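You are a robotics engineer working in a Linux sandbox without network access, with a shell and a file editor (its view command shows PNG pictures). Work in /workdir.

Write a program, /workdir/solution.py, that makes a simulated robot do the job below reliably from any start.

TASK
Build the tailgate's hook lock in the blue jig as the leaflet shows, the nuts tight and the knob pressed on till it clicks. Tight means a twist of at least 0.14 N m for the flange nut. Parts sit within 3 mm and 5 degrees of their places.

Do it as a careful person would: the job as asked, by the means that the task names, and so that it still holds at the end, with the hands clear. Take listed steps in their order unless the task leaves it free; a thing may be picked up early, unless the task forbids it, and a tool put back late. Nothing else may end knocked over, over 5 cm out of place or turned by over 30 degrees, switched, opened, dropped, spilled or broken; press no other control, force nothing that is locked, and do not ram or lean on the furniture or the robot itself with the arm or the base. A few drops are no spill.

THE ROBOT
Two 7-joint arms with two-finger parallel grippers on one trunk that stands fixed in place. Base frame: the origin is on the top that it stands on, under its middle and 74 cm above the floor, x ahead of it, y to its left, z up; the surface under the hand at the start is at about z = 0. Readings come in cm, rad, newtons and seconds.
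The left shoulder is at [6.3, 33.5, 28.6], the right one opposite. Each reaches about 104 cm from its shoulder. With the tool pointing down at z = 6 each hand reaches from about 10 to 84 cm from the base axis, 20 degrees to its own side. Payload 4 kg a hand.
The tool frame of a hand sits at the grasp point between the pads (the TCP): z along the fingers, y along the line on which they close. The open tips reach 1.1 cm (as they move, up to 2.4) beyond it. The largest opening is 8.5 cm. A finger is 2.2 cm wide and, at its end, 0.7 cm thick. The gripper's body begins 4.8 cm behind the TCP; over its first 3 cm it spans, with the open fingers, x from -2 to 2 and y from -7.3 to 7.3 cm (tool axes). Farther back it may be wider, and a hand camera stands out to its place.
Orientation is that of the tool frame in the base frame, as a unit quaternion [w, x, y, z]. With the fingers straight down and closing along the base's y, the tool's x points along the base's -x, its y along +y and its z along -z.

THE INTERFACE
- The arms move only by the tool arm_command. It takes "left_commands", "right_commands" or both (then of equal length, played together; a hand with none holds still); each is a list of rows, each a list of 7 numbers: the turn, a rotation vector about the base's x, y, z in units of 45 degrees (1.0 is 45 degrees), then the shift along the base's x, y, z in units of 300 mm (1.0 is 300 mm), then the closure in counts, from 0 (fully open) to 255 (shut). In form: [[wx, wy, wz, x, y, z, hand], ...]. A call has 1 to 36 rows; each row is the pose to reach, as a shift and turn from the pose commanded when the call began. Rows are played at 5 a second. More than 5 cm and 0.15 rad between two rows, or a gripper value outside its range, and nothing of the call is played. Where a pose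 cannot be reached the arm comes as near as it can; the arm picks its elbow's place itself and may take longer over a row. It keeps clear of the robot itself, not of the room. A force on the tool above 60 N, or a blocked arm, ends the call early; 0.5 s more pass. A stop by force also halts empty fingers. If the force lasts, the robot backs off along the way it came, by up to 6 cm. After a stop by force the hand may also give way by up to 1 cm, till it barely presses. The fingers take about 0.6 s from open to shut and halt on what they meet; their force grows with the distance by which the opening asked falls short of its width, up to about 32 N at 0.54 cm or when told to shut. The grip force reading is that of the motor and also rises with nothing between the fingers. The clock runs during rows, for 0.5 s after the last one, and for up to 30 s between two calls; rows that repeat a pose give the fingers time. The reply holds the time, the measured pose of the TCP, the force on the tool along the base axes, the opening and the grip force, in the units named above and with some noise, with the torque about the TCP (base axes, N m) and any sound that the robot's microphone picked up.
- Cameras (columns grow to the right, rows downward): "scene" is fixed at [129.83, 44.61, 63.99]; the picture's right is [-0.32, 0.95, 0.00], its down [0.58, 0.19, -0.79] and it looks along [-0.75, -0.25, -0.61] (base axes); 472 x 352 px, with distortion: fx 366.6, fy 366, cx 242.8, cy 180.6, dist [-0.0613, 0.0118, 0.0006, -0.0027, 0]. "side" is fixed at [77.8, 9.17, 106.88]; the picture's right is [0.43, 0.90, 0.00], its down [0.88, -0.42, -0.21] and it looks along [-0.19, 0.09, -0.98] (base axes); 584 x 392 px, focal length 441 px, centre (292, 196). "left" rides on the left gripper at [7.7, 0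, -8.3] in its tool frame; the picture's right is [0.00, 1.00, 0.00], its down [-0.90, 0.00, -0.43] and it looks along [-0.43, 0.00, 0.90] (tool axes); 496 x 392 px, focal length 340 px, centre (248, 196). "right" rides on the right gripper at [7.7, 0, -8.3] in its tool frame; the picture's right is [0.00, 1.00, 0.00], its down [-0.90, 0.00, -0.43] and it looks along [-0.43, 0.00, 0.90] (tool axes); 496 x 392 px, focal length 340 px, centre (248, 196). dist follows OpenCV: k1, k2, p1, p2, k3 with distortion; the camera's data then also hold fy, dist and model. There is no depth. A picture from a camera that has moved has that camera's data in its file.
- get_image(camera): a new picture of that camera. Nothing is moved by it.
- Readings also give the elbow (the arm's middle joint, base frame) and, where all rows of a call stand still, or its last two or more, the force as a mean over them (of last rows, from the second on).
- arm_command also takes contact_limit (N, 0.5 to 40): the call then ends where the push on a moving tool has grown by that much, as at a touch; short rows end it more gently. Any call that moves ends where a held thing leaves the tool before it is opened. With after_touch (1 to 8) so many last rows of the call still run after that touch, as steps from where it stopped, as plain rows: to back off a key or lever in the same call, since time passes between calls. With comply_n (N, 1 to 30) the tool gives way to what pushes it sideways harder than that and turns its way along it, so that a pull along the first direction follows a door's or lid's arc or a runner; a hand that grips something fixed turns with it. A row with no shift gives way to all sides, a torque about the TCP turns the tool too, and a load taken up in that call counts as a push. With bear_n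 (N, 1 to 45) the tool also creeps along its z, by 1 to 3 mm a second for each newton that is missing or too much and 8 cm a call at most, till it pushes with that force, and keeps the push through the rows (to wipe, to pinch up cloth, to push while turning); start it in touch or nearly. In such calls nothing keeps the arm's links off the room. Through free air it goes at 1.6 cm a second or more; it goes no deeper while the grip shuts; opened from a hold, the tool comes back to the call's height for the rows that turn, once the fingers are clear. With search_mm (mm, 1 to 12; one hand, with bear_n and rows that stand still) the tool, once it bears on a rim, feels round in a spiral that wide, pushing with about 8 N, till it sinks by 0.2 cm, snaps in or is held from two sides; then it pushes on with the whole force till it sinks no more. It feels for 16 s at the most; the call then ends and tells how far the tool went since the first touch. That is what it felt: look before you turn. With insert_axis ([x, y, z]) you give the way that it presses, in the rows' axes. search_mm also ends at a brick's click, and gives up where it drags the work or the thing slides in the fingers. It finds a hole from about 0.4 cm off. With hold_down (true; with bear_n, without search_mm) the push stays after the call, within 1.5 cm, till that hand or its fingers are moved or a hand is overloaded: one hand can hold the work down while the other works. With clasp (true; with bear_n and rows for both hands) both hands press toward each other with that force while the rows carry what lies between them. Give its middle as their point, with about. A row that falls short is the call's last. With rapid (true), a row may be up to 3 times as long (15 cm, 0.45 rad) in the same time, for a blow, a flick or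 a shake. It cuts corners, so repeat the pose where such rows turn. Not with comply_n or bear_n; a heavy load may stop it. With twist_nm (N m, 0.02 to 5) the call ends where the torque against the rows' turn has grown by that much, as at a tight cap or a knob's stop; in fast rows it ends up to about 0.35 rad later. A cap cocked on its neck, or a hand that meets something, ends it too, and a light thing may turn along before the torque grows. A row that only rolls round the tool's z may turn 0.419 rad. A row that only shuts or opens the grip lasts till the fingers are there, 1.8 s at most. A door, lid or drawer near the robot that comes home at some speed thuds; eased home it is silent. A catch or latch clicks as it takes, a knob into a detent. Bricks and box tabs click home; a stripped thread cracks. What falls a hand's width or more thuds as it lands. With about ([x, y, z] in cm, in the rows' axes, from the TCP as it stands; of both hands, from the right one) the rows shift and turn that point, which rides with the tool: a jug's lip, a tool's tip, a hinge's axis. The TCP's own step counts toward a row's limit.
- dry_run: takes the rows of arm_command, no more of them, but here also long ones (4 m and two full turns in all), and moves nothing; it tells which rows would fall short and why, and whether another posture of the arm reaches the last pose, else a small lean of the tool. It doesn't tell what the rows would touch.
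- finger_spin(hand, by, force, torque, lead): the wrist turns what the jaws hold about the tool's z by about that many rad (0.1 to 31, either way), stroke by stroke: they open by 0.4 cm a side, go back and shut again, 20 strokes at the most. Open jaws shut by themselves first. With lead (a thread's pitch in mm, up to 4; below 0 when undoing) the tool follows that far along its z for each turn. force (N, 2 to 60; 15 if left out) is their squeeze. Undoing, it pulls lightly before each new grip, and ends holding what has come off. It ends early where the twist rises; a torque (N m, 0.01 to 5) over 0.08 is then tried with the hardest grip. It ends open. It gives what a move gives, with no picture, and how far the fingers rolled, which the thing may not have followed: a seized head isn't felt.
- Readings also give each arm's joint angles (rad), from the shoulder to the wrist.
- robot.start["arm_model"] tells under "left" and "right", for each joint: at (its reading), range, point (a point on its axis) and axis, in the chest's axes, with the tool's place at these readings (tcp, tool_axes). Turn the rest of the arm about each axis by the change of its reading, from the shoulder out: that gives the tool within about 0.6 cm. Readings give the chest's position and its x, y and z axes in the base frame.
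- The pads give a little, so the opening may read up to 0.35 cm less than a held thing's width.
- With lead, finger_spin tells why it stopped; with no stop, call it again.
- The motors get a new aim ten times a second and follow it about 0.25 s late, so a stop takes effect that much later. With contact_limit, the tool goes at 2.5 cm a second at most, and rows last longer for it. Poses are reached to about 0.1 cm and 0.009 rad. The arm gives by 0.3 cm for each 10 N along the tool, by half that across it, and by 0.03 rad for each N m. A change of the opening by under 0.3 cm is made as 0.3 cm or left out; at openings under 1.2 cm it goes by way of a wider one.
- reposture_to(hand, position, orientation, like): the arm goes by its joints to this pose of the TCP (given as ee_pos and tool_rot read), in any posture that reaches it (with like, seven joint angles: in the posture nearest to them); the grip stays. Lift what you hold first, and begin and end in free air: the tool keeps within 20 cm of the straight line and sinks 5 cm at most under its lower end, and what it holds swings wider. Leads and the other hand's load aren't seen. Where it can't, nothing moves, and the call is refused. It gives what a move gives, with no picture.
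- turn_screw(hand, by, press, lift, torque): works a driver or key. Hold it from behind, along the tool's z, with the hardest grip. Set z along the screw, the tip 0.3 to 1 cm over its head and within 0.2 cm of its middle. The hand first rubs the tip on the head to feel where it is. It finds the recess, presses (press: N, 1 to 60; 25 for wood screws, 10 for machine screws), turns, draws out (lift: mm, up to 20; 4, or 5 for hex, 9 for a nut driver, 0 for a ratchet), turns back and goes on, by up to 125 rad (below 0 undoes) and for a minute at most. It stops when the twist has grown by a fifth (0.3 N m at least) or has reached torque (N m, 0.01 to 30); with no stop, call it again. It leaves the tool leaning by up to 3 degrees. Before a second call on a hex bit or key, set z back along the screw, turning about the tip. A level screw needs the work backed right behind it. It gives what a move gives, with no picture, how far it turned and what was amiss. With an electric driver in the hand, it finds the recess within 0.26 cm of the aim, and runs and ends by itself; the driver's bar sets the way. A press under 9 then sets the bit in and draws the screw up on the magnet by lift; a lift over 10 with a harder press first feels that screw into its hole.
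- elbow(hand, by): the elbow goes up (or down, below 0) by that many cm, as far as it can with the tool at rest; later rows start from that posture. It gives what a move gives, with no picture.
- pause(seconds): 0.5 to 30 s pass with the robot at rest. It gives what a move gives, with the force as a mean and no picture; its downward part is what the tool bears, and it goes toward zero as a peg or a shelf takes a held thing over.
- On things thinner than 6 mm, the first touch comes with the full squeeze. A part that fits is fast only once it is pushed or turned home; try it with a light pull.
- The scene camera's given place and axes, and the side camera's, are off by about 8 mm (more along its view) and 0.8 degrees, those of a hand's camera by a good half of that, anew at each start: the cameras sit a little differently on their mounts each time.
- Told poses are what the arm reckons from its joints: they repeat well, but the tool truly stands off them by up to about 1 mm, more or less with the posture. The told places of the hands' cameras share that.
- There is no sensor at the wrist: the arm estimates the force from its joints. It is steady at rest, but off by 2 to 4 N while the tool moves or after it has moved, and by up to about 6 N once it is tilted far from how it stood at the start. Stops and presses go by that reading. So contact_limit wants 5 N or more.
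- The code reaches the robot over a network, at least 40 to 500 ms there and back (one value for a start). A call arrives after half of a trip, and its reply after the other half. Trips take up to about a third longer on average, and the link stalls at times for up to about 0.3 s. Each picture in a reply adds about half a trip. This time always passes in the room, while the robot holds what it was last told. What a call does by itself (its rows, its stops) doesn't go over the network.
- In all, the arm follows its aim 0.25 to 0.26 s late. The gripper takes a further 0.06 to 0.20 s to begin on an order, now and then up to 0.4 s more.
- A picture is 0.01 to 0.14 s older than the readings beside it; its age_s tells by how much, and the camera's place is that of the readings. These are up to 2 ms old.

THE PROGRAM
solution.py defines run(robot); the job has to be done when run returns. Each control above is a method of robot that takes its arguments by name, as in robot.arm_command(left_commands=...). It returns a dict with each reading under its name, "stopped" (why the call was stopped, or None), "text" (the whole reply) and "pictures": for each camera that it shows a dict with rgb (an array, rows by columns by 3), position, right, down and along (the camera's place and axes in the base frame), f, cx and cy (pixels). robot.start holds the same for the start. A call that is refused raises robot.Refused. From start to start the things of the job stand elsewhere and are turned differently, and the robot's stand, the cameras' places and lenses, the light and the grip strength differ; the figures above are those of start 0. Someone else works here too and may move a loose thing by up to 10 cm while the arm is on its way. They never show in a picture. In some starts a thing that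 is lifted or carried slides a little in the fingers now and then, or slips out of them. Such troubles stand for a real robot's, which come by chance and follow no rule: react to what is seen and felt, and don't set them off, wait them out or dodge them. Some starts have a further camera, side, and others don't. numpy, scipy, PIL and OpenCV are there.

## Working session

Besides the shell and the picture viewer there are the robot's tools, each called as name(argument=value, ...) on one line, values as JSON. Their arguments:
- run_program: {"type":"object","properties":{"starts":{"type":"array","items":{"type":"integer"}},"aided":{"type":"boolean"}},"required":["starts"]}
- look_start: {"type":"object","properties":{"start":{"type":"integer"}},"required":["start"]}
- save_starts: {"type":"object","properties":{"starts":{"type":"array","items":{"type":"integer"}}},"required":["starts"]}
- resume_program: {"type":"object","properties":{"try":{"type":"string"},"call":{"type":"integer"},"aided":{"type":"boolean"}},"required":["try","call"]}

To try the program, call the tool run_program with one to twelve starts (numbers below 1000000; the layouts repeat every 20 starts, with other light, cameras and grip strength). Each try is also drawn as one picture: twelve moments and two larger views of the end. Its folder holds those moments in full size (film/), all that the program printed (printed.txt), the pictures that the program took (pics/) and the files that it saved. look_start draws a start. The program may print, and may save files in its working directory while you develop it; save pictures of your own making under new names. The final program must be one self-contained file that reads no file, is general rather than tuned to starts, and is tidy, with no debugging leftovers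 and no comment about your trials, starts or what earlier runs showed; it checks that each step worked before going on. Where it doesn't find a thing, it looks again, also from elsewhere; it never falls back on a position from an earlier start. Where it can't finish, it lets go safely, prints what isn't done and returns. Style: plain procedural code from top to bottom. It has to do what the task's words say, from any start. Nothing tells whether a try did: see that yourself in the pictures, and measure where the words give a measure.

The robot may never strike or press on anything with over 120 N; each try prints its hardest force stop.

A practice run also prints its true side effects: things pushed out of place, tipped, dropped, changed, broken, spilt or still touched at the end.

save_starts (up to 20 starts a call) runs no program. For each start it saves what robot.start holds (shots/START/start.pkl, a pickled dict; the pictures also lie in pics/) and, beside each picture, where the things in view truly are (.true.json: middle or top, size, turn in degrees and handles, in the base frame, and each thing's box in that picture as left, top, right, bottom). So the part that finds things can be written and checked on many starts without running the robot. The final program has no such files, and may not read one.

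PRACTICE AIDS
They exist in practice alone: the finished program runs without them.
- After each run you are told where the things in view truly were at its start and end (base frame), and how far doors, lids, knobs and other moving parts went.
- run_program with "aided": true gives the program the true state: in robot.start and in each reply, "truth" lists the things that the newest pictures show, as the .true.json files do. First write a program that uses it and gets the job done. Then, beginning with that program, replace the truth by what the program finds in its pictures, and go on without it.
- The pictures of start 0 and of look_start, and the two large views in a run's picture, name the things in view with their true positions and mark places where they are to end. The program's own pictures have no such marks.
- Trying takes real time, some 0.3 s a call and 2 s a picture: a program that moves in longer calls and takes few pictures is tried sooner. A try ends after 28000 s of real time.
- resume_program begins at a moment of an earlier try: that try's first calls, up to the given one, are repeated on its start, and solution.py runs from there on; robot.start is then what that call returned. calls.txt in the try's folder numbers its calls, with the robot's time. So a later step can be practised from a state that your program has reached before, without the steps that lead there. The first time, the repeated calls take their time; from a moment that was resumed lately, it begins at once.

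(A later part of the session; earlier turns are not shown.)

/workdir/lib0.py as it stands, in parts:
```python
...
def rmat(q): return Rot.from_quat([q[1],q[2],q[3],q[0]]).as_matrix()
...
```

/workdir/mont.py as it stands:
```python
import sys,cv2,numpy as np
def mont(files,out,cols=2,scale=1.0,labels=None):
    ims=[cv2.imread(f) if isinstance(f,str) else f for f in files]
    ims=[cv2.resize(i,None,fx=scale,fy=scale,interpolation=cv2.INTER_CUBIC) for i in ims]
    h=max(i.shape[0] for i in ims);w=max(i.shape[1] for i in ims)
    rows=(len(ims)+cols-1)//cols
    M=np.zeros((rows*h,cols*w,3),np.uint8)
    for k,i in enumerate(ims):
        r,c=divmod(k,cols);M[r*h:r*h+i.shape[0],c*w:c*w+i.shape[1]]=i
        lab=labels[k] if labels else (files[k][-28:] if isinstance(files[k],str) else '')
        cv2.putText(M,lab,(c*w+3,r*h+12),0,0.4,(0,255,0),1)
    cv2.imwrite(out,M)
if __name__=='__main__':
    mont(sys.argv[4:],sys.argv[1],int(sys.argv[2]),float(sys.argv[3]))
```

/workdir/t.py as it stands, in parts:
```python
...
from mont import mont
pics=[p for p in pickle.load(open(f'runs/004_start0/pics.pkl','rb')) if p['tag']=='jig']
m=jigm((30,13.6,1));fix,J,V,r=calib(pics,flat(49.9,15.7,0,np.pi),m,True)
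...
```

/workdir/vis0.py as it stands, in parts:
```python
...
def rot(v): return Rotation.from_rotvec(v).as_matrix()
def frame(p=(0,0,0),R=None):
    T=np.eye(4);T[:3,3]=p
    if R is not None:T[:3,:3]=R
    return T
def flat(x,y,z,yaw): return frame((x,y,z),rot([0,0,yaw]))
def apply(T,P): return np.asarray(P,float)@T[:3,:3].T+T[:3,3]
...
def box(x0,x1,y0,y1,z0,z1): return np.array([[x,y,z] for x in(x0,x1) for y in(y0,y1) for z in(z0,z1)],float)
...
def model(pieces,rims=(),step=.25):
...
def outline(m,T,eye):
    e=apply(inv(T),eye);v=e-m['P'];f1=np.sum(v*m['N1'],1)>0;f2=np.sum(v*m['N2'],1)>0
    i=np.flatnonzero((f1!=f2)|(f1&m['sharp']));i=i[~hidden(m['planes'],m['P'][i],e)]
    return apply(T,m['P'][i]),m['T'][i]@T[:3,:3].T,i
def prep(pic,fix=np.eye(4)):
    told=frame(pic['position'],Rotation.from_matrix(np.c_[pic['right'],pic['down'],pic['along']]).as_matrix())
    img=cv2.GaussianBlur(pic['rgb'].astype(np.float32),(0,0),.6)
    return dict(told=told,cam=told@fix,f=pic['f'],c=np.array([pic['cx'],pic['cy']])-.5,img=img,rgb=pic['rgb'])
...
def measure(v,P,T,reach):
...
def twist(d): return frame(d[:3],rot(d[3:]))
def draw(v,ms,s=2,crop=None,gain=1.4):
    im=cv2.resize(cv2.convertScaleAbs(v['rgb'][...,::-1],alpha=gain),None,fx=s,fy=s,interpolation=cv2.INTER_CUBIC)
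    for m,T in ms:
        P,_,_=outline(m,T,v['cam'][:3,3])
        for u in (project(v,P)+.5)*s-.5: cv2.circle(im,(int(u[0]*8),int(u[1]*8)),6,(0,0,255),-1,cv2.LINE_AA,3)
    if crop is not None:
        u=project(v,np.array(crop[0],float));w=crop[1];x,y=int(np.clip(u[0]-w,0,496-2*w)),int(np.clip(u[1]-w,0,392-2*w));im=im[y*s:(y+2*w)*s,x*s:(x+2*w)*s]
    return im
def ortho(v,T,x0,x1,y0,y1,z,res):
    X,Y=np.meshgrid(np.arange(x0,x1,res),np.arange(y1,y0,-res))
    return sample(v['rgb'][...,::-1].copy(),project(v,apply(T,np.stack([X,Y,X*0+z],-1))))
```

View /workdir/v/a.png

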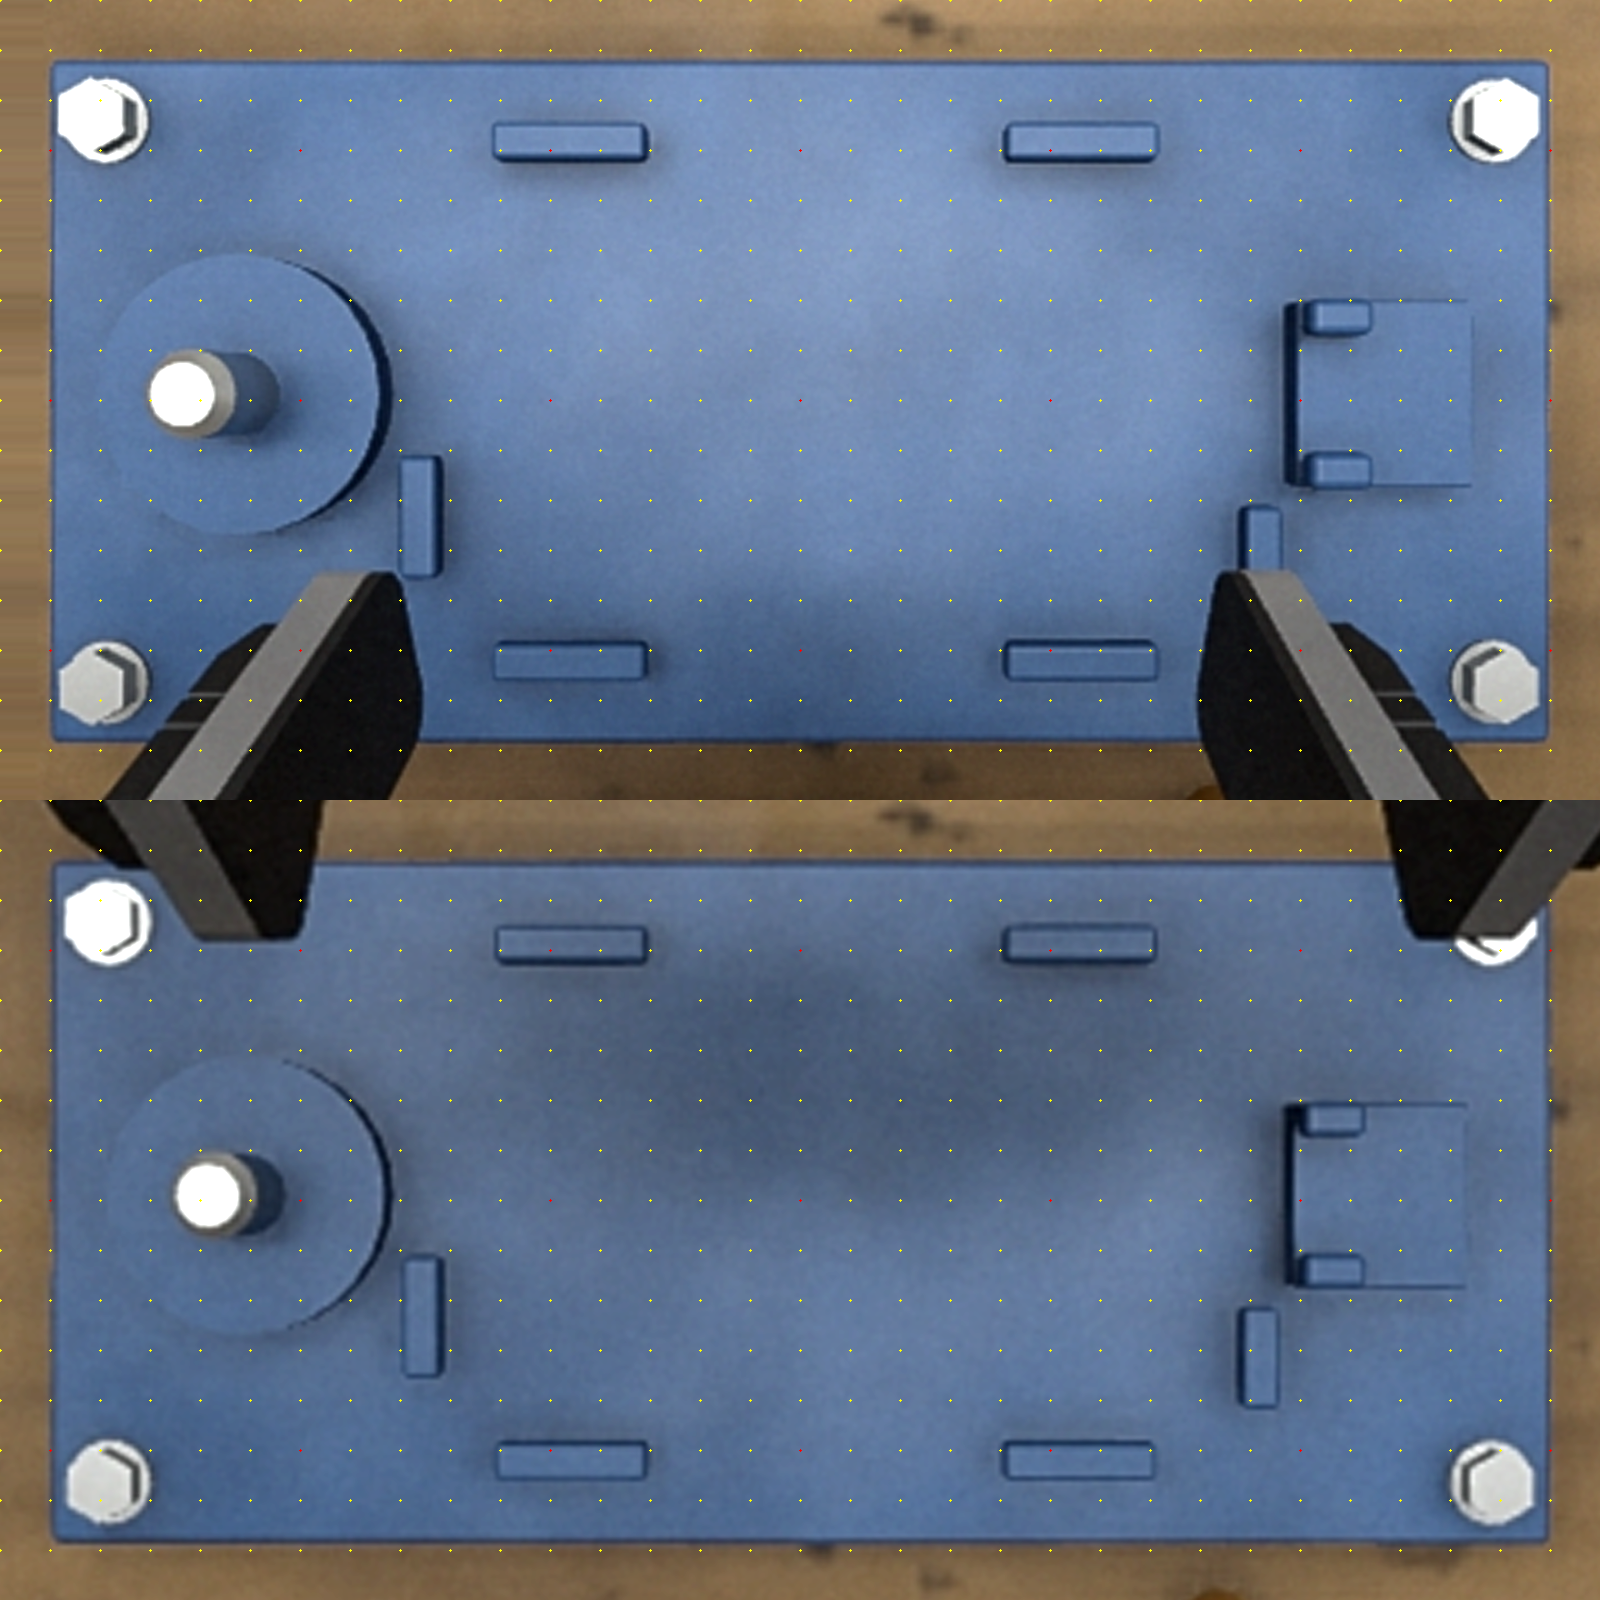

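```bash
cd /workdir; cat > cal0.py <<'E'
from vis0 import *
import pickle
from mont import mont
JM=model([box(-15,15,-6.8,6.8,0,1)],[(x,y,.85,1.1) for x in(-13.8,13.8) for y in(-5.6,5.6)],step=.5)
def calib(pics,J,m=JM,free_z=False,reaches=(20,12,6,3,2,2,2)):
    V=[prep(p) for p in pics];fix=np.eye(4)
    B=[dict(v,img=cv2.GaussianBlur(np.repeat(200*(v['img'][...,2:]>1.25*v['img'][...,:1]+4),3,2).astype(np.float32),(0,0),1)) for v in V]
    for reach in reaches:
        A=[];b=[];w=[];idx=[]
        for k,v in enumerate(V if reach<6 else B):
            v['cam']=v['told']@fix;P,T,i=outline(m,J,v['cam'][:3,3]);s=(P[:,2]>.9)&(P[:,2]<(1.05 if reach>5 else 9));P,T=P[s],T[s]
            off,G,ww,_,_=measure(v,P,T,reach);C=v['cam']
            A.append(np.c_[G,np.cross(P-J[:3,3],G),-G@C[:3,:3],-np.cross(P-C[:3,3],G)@C[:3,:3]]);b.append(off);w.append(ww);idx.append(off*0+k)
        A,b,w,idx=map(np.concatenate,(A,b,w,idx));fr=[0,1,5,6,7,8,9,10,11]+([2] if free_z and reach<3 else [])
        d=np.zeros(12)
        for it in range(12):
            ww=w/(1+((b-A@d)/max(.5,reach/5))**2);d[fr]=np.linalg.solve((A[:,fr].T*ww)@A[:,fr]+1e-3*np.eye(len(fr)),(A[:,fr].T*ww)@b)
        J=frame(J[:3,3]+d[:3],rot(d[3:6])@J[:3,:3]);fix=fix@twist(d[6:])
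    r=b-A@d
    for v in V:v['cam']=v['told']@fix
    return fix,J,V,[round(float(np.sqrt(np.average(np.minimum(r[idx==k]**2,1),weights=w[idx==k]))),2) for k in range(len(V))]
def load(run,J0):
    pics=pickle.load(open(f'runs/{run}/pics.pkl','rb'))
    fix,J,V,r=calib([p for p in pics if p['tag']=='jig'],J0)
    return [dict(prep(p,fix),tag=p['tag'],r=p['r'],truth=p.get('truth')) for p in pics],J,fix
def grid(im,x0,y1,res,d=1):
    for x in np.arange(np.ceil(x0),x0+im.shape[1]*res,d):
        for y in np.arange(np.floor(y1),y1-im.shape[0]*res,-d): cv2.circle(im,(round((x-x0)/res),round((y1-y)/res)),1 if x or y else 3,(0,255,255) if x%5 or y%5 else (0,0,255),-1)
    return im
RUNS=(('004_start0',flat(49.7,15.5,0,np.pi)),('005_start12',flat(50,-15.5,0,0)),('005_start15',flat(50,15.5,0,np.pi)))
if __name__=='__main__':
  D={}
  for run,J0 in RUNS:
    pics=[p for p in pickle.load(open(f'runs/{run}/pics.pkl','rb')) if p['tag']=='jig']
    for fz in (0,1):
        fix,J,V,r=calib(pics,J0,free_z=fz)
        print(run,J[:3,3].round(3),np.arctan2(J[1,0],J[0,0]).round(4),fix[:3,3].round(3),Rotation.from_matrix(fix[:3,:3]).as_rotvec().round(4),r)
    D[run]=load(run,J0);print([v['tag'] for v in D[run][0]])
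  pickle.dump(D,open('D.pkl','wb'))
  mont([v['rgb'][...,::-1] for k in list(D)[1:] for v in D[k][0] if v['tag']!='jig'],'v/a.png',5,.8)
E
python3 cal0.py
```

```text
004_start0 [49.938 15.762  0.   ] 3.1407 [ 0.417  0.239 -0.364] [-0.0065  0.0059  0.0037] [0.42, 0.42, 0.46, 0.45, 0.42, 0.42, 0.51, 0.39, 0.39, 0.45, 0.41, 0.46, 0.38, 0.43]
004_start0 [ 4.9937e+01  1.5760e+01 -3.6000e-02] 3.1412 [ 0.42   0.239 -0.327] [-0.0062  0.0058  0.0032] [0.43, 0.41, 0.5, 0.49, 0.4, 0.41, 0.47, 0.42, 0.39, 0.44, 0.42, 0.46, 0.38, 0.43]
['jig', 'jig', 'jig', 'jig', 'jig', 'jig', 'jig', 'jig', 'jig', 'jig', 'jig', 'jig', 'jig', 'jig', 'part', 'part', 'part', 'part', 'part', 'part', 'part', 'part', 'part', 'part', 'part', 'part']
005_start12 [ 50.023 -15.942   0.   ] -0.0331 [ 0.139 -0.351 -0.291] [ 0.0064 -0.0161  0.0284] [0.51, 0.44, 0.36, 0.6, 0.44, 0.63]
005_start12 [ 50.021 -15.941   0.24 ] -0.0208 [-0.007 -0.245 -0.499] [ 0.0067 -0.0111  0.0166] [0.52, 0.44, 0.37, 0.46, 0.43, 0.61]
['jig', 'jig', 'jig', 'jig', 'jig', 'jig', 'back plate', 'back plate', 'back plate', 'lock lever', 'lock lever', 'lock lever', 'link pin', 'link pin', 'link pin', 'safety pin', 'safety pin', 'safety pin', 'safety pin']
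005_start15 [50.11  15.651  0.   ] 3.1399 [-0.234 -0.22  -0.124] [0.0059 0.0107 0.0035] [0.46, 0.4, 0.42, 0.4, 0.42, 0.35]
005_start15 [50.105 15.652  0.097] 3.1327 [-0.134 -0.169 -0.219] [0.0064 0.0074 0.0101] [0.46, 0.41, 0.41, 0.36, 0.38, 0.37]
['jig', 'jig', 'jig', 'jig', 'jig', 'jig', 'lock hook', 'lock hook', 'lock hook', 'cover plate', 'cover plate', 'cover plate', 'safety pin', 'safety pin', 'safety pin']
```

View /workdir/v/a.png

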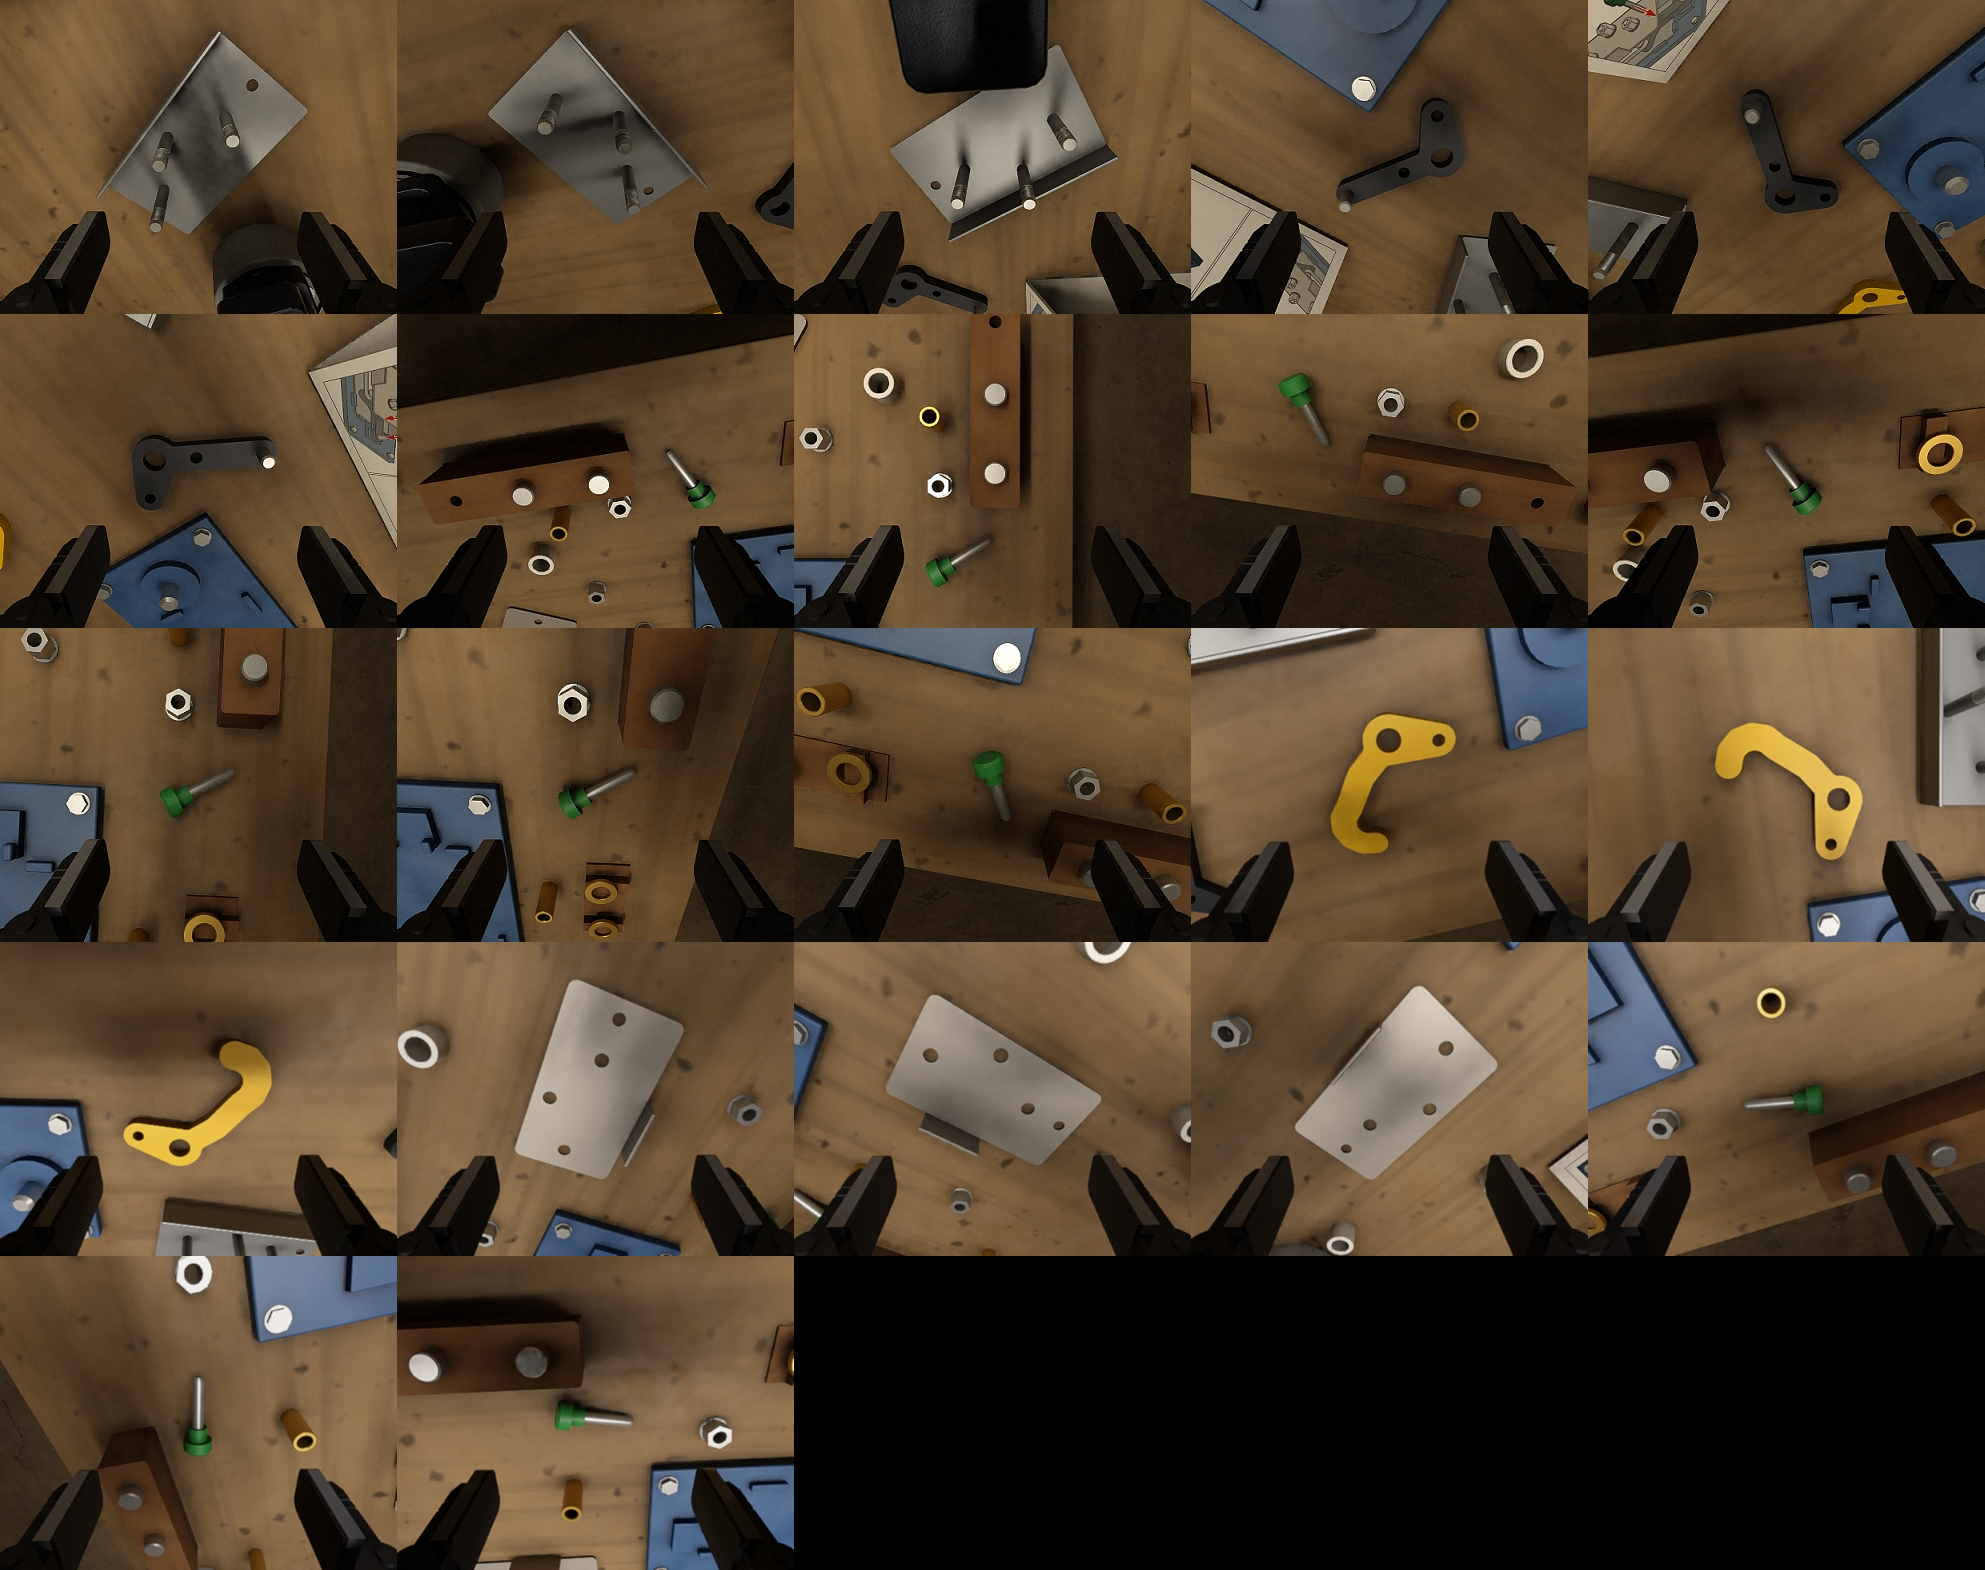

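```bash
cd /workdir; cat > t.py <<'E'
from cal0 import *
from lib0 import rmat
ims=[]
for s in range(0,20,2):
    st=pickle.load(open(f'shots/{s}/start.pkl','rb'))
    for h in ('left','right'):
        p=st['pictures'][h];v=prep(p);M=inv(frame(st[h+'_ee_pos'],rmat(st[h+'_tool_rot'])))@v['told']
        if s<10:print(s,h,M[:3,3].round(2),Rotation.from_matrix(M[:3,:3]).as_euler('xyz',degrees=True).round(2))
        ims.append(cv2.convertScaleAbs(np.hstack([p['rgb'][235:300,70:130],p['rgb'][235:300,340:400]])[...,::-1],alpha=1.8))
mont(ims,'v/a.png',5,3)
E
python3 t.py
```

```text
0 left [ 7.8  -0.01 -8.35] [-2.551e+01 -8.000e-02  8.993e+01]
0 right [ 7.57 -0.18 -8.32] [-25.51  -0.1   89.94]
2 left [ 7.7   0.07 -8.35] [-2.542e+01  2.000e-02  8.995e+01]
2 right [ 7.99 -0.09 -8.26] [-2.544e+01  2.000e-02  8.996e+01]
4 left [ 7.72  0.07 -8.33] [-25.47  -0.    90.07]
4 right [ 7.72 -0.18 -8.34] [-2.551e+01  4.000e-02  9.009e+01]
6 left [ 7.67  0.08 -8.33] [-2.547e+01  8.000e-02  9.000e+01]
6 right [ 7.86 -0.08 -8.33] [-2.553e+01  2.000e-02  9.003e+01]
8 left [ 7.75  0.03 -8.31] [-2.547e+01  2.000e-02  8.996e+01]
8 right [ 7.66 -0.19 -8.34] [-2.540e+01  3.000e-02  8.993e+01]
```

View /workdir/v/a.png

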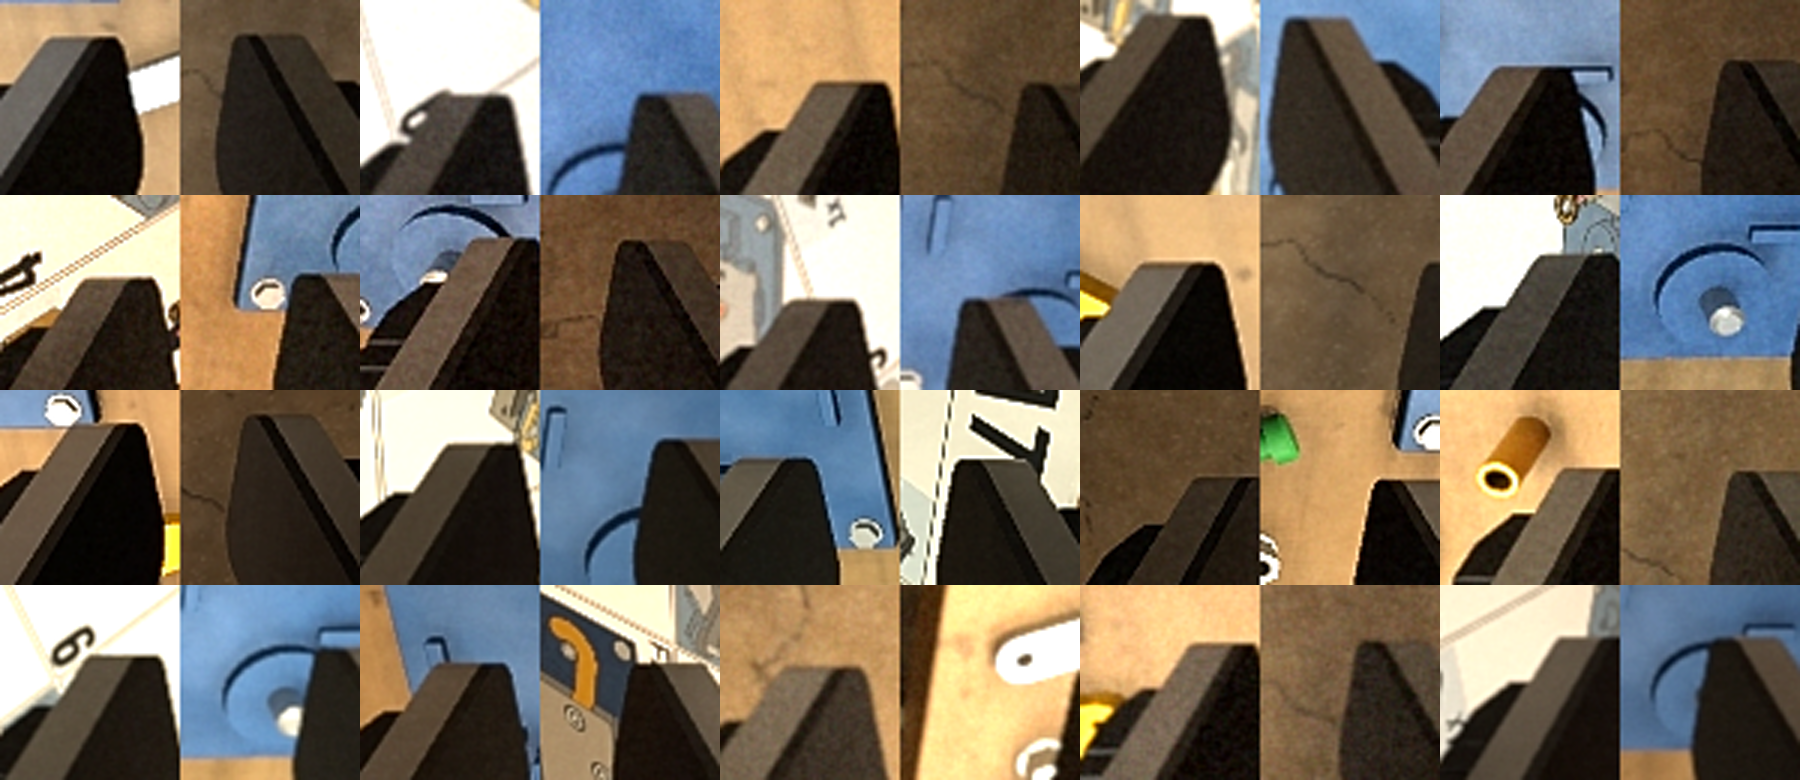

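```bash
cd /workdir; cat > t.py <<'E'
from cal0 import *
from lib0 import rmat
for run,h in (('004_start0','left'),('005_start12','right'),('005_start15','left')):
  Ms=[]
  for p in pickle.load(open(f'runs/{run}/pics.pkl','rb')):
    v=prep(p);st=p['r'];M=inv(frame(st[h+'_ee_pos'],rmat(st[h+'_tool_rot'])))@v['told']
    Ms.append(np.r_[M[:3,3],Rotation.from_matrix(M[:3,:3]).as_euler('xyz',degrees=True)])
  np.set_printoptions(suppress=True,precision=3,linewidth=150)
  print(run,np.mean(Ms,0),np.std(Ms,0));print(np.array(Ms)[:14:2])
E
python3 t.py
```

```text
004_start0 [  7.675   0.017  -8.352 -25.471   0.001  89.92 ] [0.076 0.054 0.024 0.07  0.083 0.055]
[[  7.76   -0.014  -8.367 -25.429  -0.098  89.872]
 [  7.766  -0.018  -8.382 -25.548  -0.151  89.852]
 [  7.718   0.114  -8.371 -25.385   0.062  89.995]
 [  7.682   0.095  -8.359 -25.321  -0.038  89.921]
 [  7.603   0.018  -8.335 -25.492   0.035  89.895]
 [  7.626  -0.07   -8.342 -25.648   0.022  89.842]
 [  7.687  -0.092  -8.344 -25.535   0.016  89.842]]
005_start12 [  7.642   0.027  -8.349 -25.467  -0.027  89.983] [0.131 0.151 0.022 0.052 0.044 0.053]
[[  7.875   0.087  -8.355 -25.457   0.022  90.007]
 [  7.476   0.109  -8.361 -25.445  -0.037  90.054]
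 [  7.545  -0.182  -8.35  -25.462   0.043  89.921]
 [  7.614   0.195  -8.335 -25.519   0.     90.015]
 [  7.814  -0.152  -8.32  -25.49    0.001  89.927]
 [  7.496   0.     -8.35  -25.451  -0.011  89.969]
 [  7.845   0.092  -8.338 -25.512   0.017  89.976]]
005_start15 [  7.698   0.026  -8.348 -25.491  -0.008  90.049] [0.072 0.065 0.021 0.042 0.06  0.045]
[[  7.7    -0.087  -8.335 -25.497  -0.075  89.99 ]
 [  7.71    0.108  -8.368 -25.494   0.053  90.131]
 [  7.619   0.087  -8.332 -25.584   0.043  90.067]
 [  7.761  -0.019  -8.354 -25.465  -0.063  90.074]
 [  7.595  -0.015  -8.359 -25.533   0.025  89.95 ]
 [  7.775   0.06   -8.368 -25.47    0.05   90.055]
 [  7.747  -0.027  -8.369 -25.398   0.015  90.05 ]]
```

```bash
cd /workdir; cat > t.py <<'E'
from cal0 import *
from lib0 import rmat
np.set_printoptions(suppress=True,precision=3,linewidth=150)
NOM=frame([7.7,0,-8.35],Rotation.from_euler('xyz',[-25.5,0,90],degrees=True).as_matrix())
for run,h in (('004_start0','left'),('005_start12','right'),('005_start15','left')):
  print(run)
  for p in pickle.load(open(f'runs/{run}/pics.pkl','rb'))[::2]:
    v=prep(p);st=p['r'];t=v['told']@inv(NOM);R=rmat(st[h+'_tool_rot'])
    print(np.array(st[h+'_ee_pos']).round(0),t[:3,3]-st[h+'_ee_pos'],Rotation.from_matrix(t[:3,:3]@R.T).as_rotvec()*1000//.1/10)
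E
python3 t.py
```

```text
004_start0
[44. 16. 20.] [-0.07  -0.011  0.007] [-1.8  1.2  2.2]
[41. 16. 14.] [-0.069 -0.02   0.016] [-3.4 -0.9  1.5]
[50. 10. 20.] [-0.123 -0.035  0.005] [-2.1  1.   0. ]
[50. 14. 12.] [-0.101 -0.008 -0.015] [-3.2 -0.7  1.3]
[55. 16. 20.] [-0.096 -0.037 -0.016] [-0.7 -0.2  1.8]
[51. 17. 14.] [-0.1   -0.035  0.011] [-2.2  1.5  2.7]
[49. 12. 20.] [-0.069 -0.016 -0.009] [-0.7 -1.5  2.3]
[58. 15.  9.] [-0.107 -0.051 -0.003] [-1.9 -0.4  0.2]
[41. 25.  9.] [-0.089 -0.056  0.019] [-1.7 -0.2 -0.1]
[56. 26.  8.] [-0.107 -0.048  0.01 ] [-1. -2.  2.]
[67. 23.  7.] [-0.078 -0.045 -0.009] [-0.7 -1.5  1.3]
[70. 23.  7.] [-0.09  -0.003 -0.009] [-1.3 -1.   2. ]
[85. 16.  9.] [-0.042  0.042 -0.006] [-2.2 -0.3  1.2]
005_start12
[ 48. -20.  20.] [-0.153 -0.132 -0.001] [-0.6  0.6 -0.2]
[ 55. -14.  20.] [-0.165 -0.169  0.002] [ 0.9 -0.7 -1. ]
[ 50. -11.  18.] [-0.161 -0.155 -0.004] [ 0.6 -0.8  1.3]
[15.  0. 13.] [-0.158 -0.141 -0.013] [ 0.1  0.2 -0.3]
[13.  1. 13.] [-0.124 -0.135 -0.032] [0.  0.1 1.2]
[33. -6. 11.] [-0.136 -0.142  0.01 ] [ 0.7 -0.5  0.5]
[ 72. -34.  14.] [-0.121 -0.124 -0.01 ] [0.2 0.2 0.4]
[ 72. -32.  14.] [-0.124 -0.158  0.021] [0.9 0.2 0.8]
[ 62. -30.  10.] [-0.123 -0.159 -0.034] [ 0.4 -1.   0.6]
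[ 65. -29.  11.] [-0.139 -0.153 -0.044] [0.8 0.3 0.1]
005_start15
[45. 13. 20.] [ 0.037 -0.089 -0.016] [-1.3 -0.5  0.1]
[55. 14. 20.] [-0.025 -0.096  0.017] [-0.9  0.2 -2.3]
[53. 19. 18.] [ 0.001 -0.126 -0.006] [-1.6  0.4 -1.2]
[73. 22. 10.] [ 0.015 -0.074  0.   ] [-1.  -0.9 -1.3]
[74. 24. 10.] [-0.002 -0.11   0.014] [-0.6 -0.5  0.8]
[24.  6. 11.] [-0.006 -0.1    0.007] [-1.   0.5 -0.9]
[30. 27. 10.] [ 0.005 -0.069  0.005] [-1.6  0.9 -0.9]
[31. 29. 11.] [ 0.029 -0.132  0.   ] [-0.4 -0.7 -0.4]
```

```bash
cd /workdir; sed -i 's/fr=\[0,1,5,6,7,8,9,10,11\]/fr=[0,1,6,7,8,9,10,11]/' cal0.py; python3 cal0.py | grep -v "'jig'"; cat > t.py <<'E'
from cal0 import *
D=pickle.load(open('D.pkl','rb'))
def tr(run,name):
    t=[t for t in D[run][0][0]['truth'] if t['name']==name][0];return flat(*t['centre'][:2],0,np.radians(t['yaw']))
ims=[]
for run,name,z,ks in (('005_start15','lock hook',1,(0,2)),('005_start12','lock lever',1,(0,2)),('005_start15','cover plate',.2,(0,2)),('005_start12','back plate',.2,(1,2))):
    vs=[v for v in D[run][0] if v['tag']==name]
    for k in ks: ims.append(grid(cv2.convertScaleAbs(ortho(vs[k],tr(run,name),-9,9,-5,5,z,.02),alpha=1.5 if 'lever' not in name else 2.5),-9,5,.02))
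mont(ims,'v/a.png',2)
E
python3 t.py
```

```text
004_start0 [49.938 15.762  0.   ] 3.1416 [ 0.414  0.239 -0.365] [-0.0065  0.006   0.0028] [0.42, 0.42, 0.46, 0.45, 0.42, 0.42, 0.51, 0.39, 0.38, 0.46, 0.41, 0.46, 0.38, 0.44]
004_start0 [ 4.9937e+01  1.5760e+01 -3.7000e-02] 3.1416 [ 0.42   0.239 -0.327] [-0.0062  0.0058  0.0029] [0.43, 0.41, 0.51, 0.5, 0.4, 0.42, 0.47, 0.41, 0.39, 0.44, 0.41, 0.46, 0.39, 0.44]
005_start12 [ 49.996 -15.922   0.   ] 0.0 [-0.1   -0.453 -0.222] [ 0.0028 -0.0078 -0.0023] [0.46, 0.47, 0.44, 0.66, 0.45, 0.62]
005_start12 [ 49.995 -15.926   0.295] 0.0 [-0.137 -0.292 -0.512] [ 0.004  -0.0066 -0.0024] [0.47, 0.46, 0.47, 0.43, 0.43, 0.62]
005_start15 [50.11  15.652  0.   ] 3.1416 [-0.252 -0.217 -0.125] [0.006  0.0113 0.0019] [0.45, 0.4, 0.42, 0.39, 0.42, 0.35]
005_start15 [50.104 15.653  0.08 ] 3.1416 [-0.245 -0.169 -0.203] [0.0066 0.0111 0.0019] [0.46, 0.41, 0.41, 0.36, 0.4, 0.36]
```

View /workdir/v/a.png

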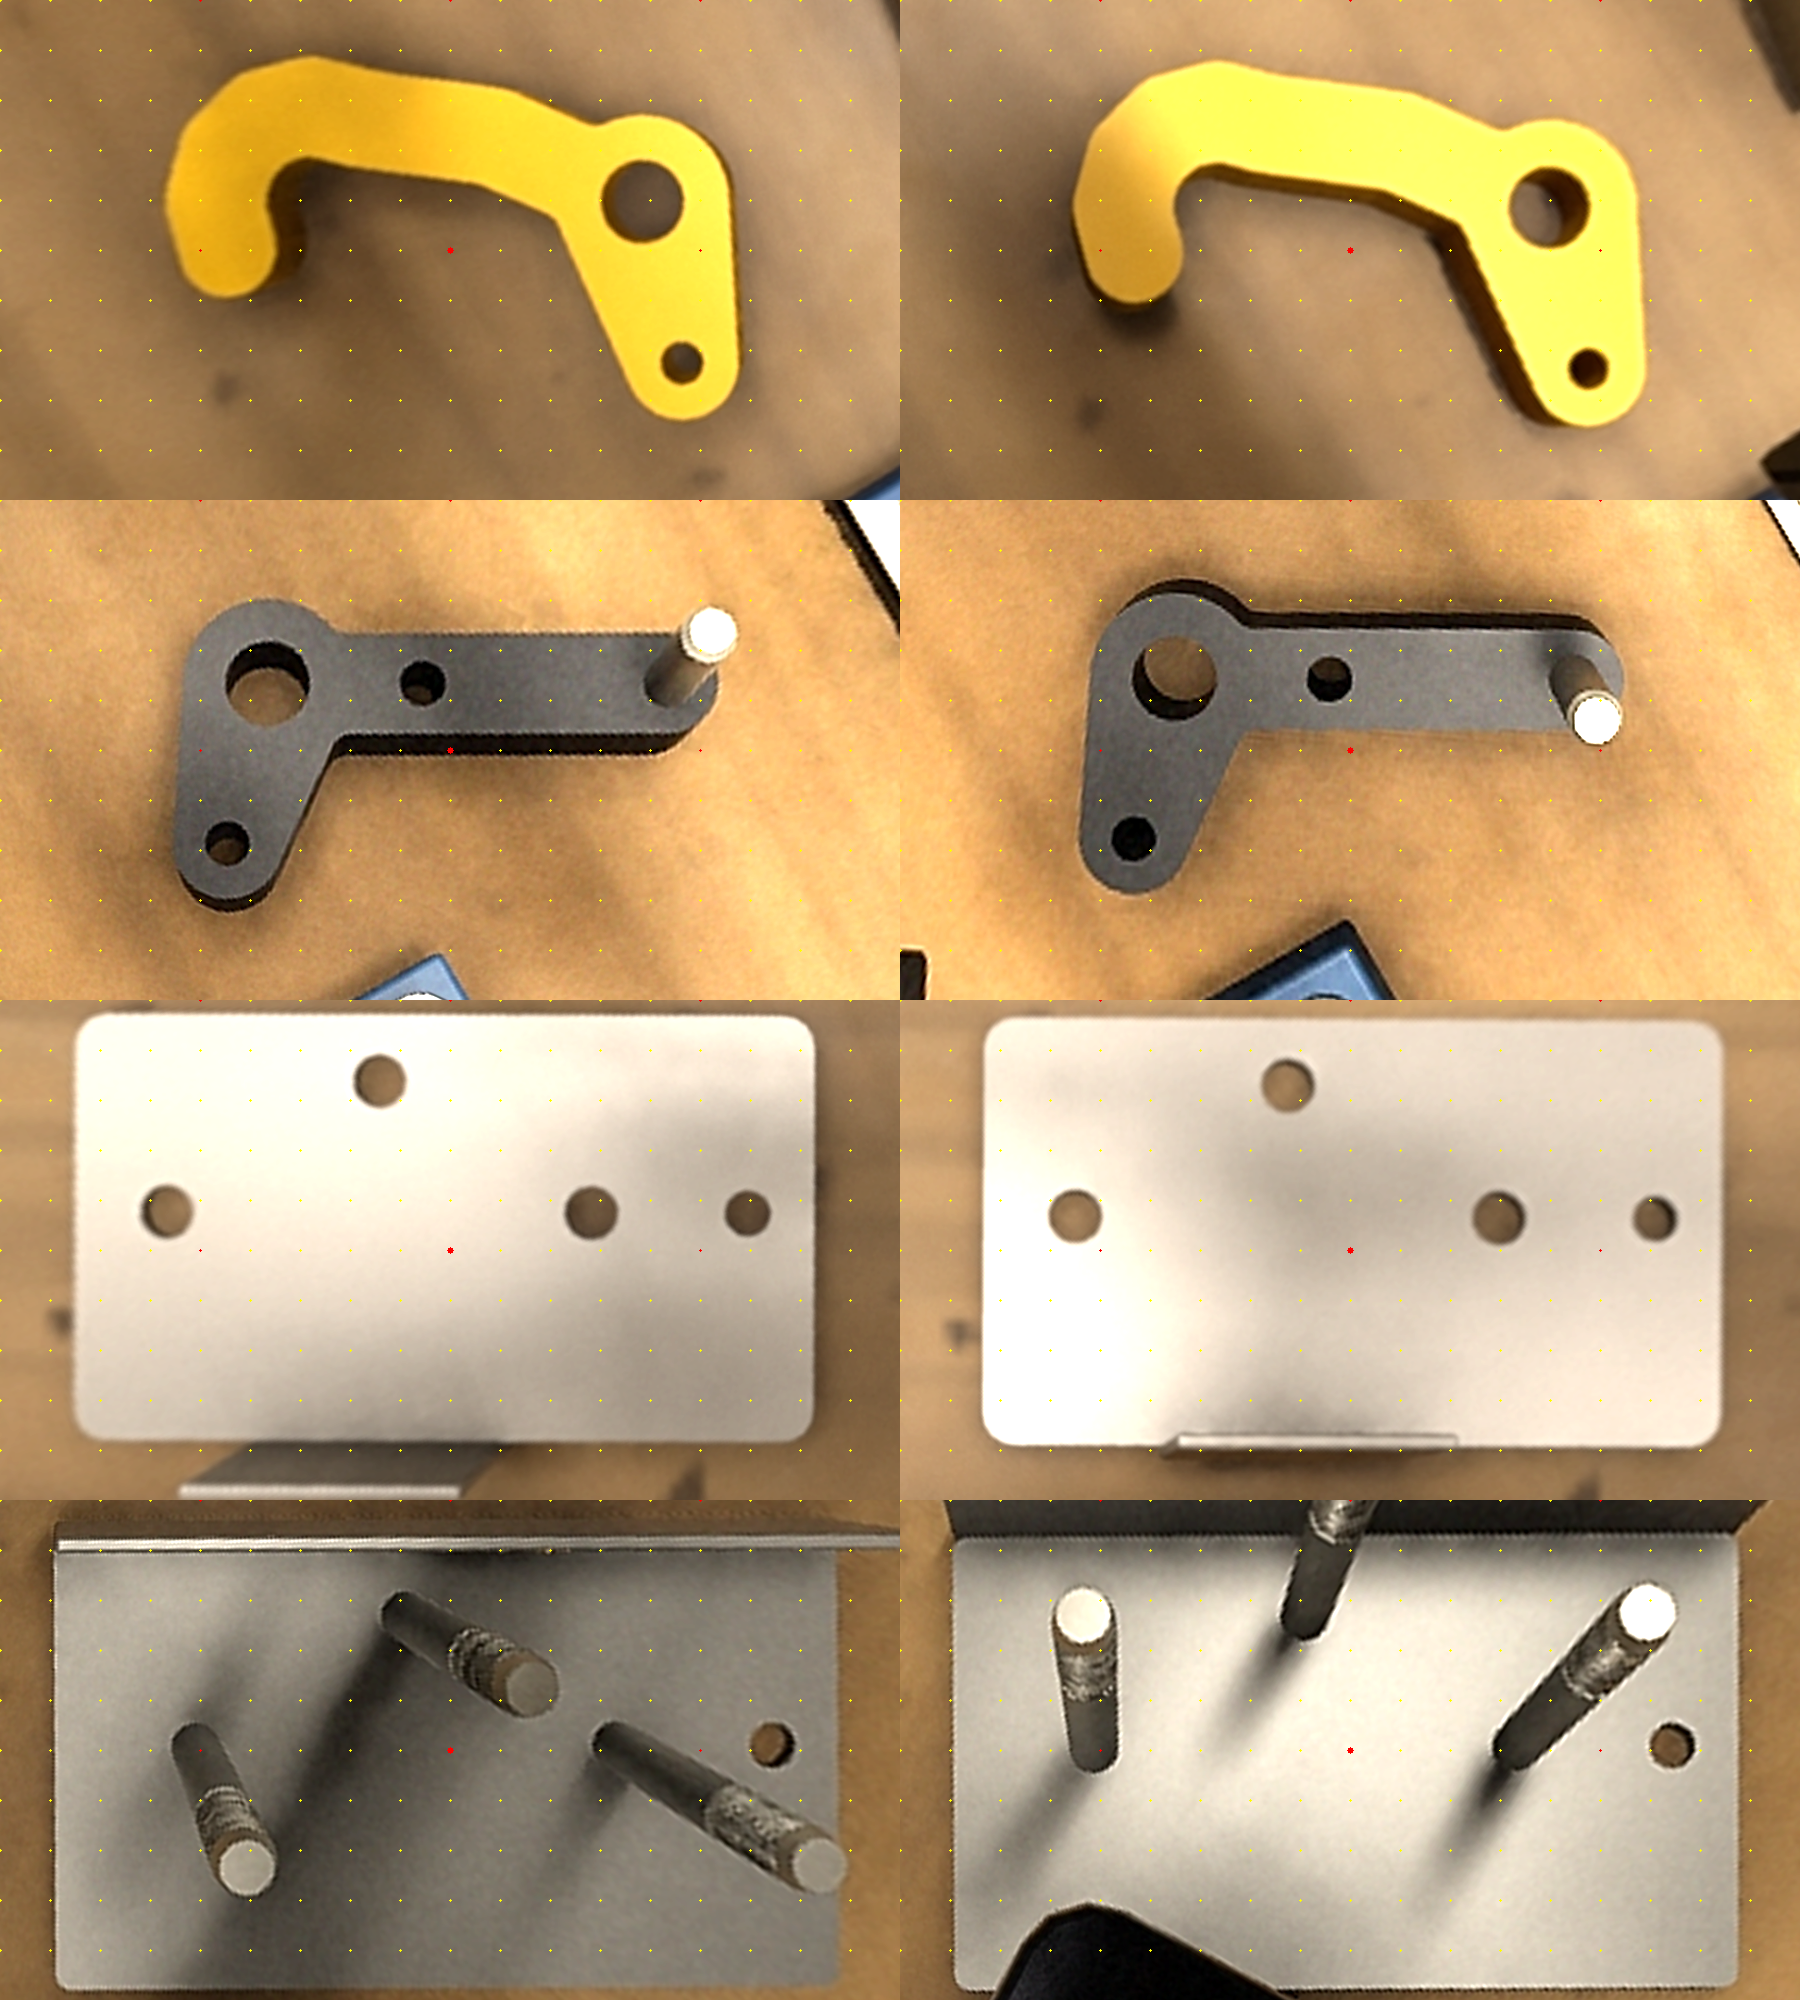

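```bash
cd /workdir; cat > t.py <<'E'
from cal0 import *
np.set_printoptions(suppress=True,precision=3,linewidth=150)
D=pickle.load(open('D.pkl','rb'))
for run in list(D)[1:]:
  V,J,fix=D[run]
  for k,v in enumerate(V[:6]):
    P,T,i=outline(JM,J,v['cam'][:3,3]);s=P[:,2]>.3;P,T=P[s],T[s]
    off,G,w,_,_=measure(v,P,T,5);L=apply(inv(J),P);Gl=G@J[:3,:3]
    o=[]
    for ax,val in ((0,-15),(0,15),(1,-6.8),(1,6.8)):
        s=(np.abs(L[:,ax]-val)<.01)&(w>0)&(L[:,2]>.99)
        o.append(round(val+np.median(off[s]/Gl[s,ax]),2) if s.sum()>3 else None)
    print(k,[float(x) if x else x for x in o])
V,J,fix=D['005_start12']
mont([draw(v,[(JM,J)]) for v in V[2:6]],'v/a.png',2,.9)
E
python3 t.py
```

```text
0 [-15.01, 14.93, -6.78, 6.77]
1 [-14.91, 14.99, -6.78, 6.8]
2 [-15.0, 15.0, -6.8, 6.83]
3 [-14.87, 15.08, -6.82, 6.85]
4 [-14.97, 14.98, -6.81, 6.8]
5 [-15.01, 15.08, -6.89, 6.81]
0 [-15.0, 14.99, -6.81, 6.83]
1 [-15.0, 15.0, -6.82, 6.82]
2 [-14.99, 15.01, -6.82, 6.83]
3 [-15.01, 14.97, -6.82, 6.84]
4 [-14.96, 14.96, -6.79, 6.8]
5 [-14.97, 14.99, -6.81, 6.77]
```

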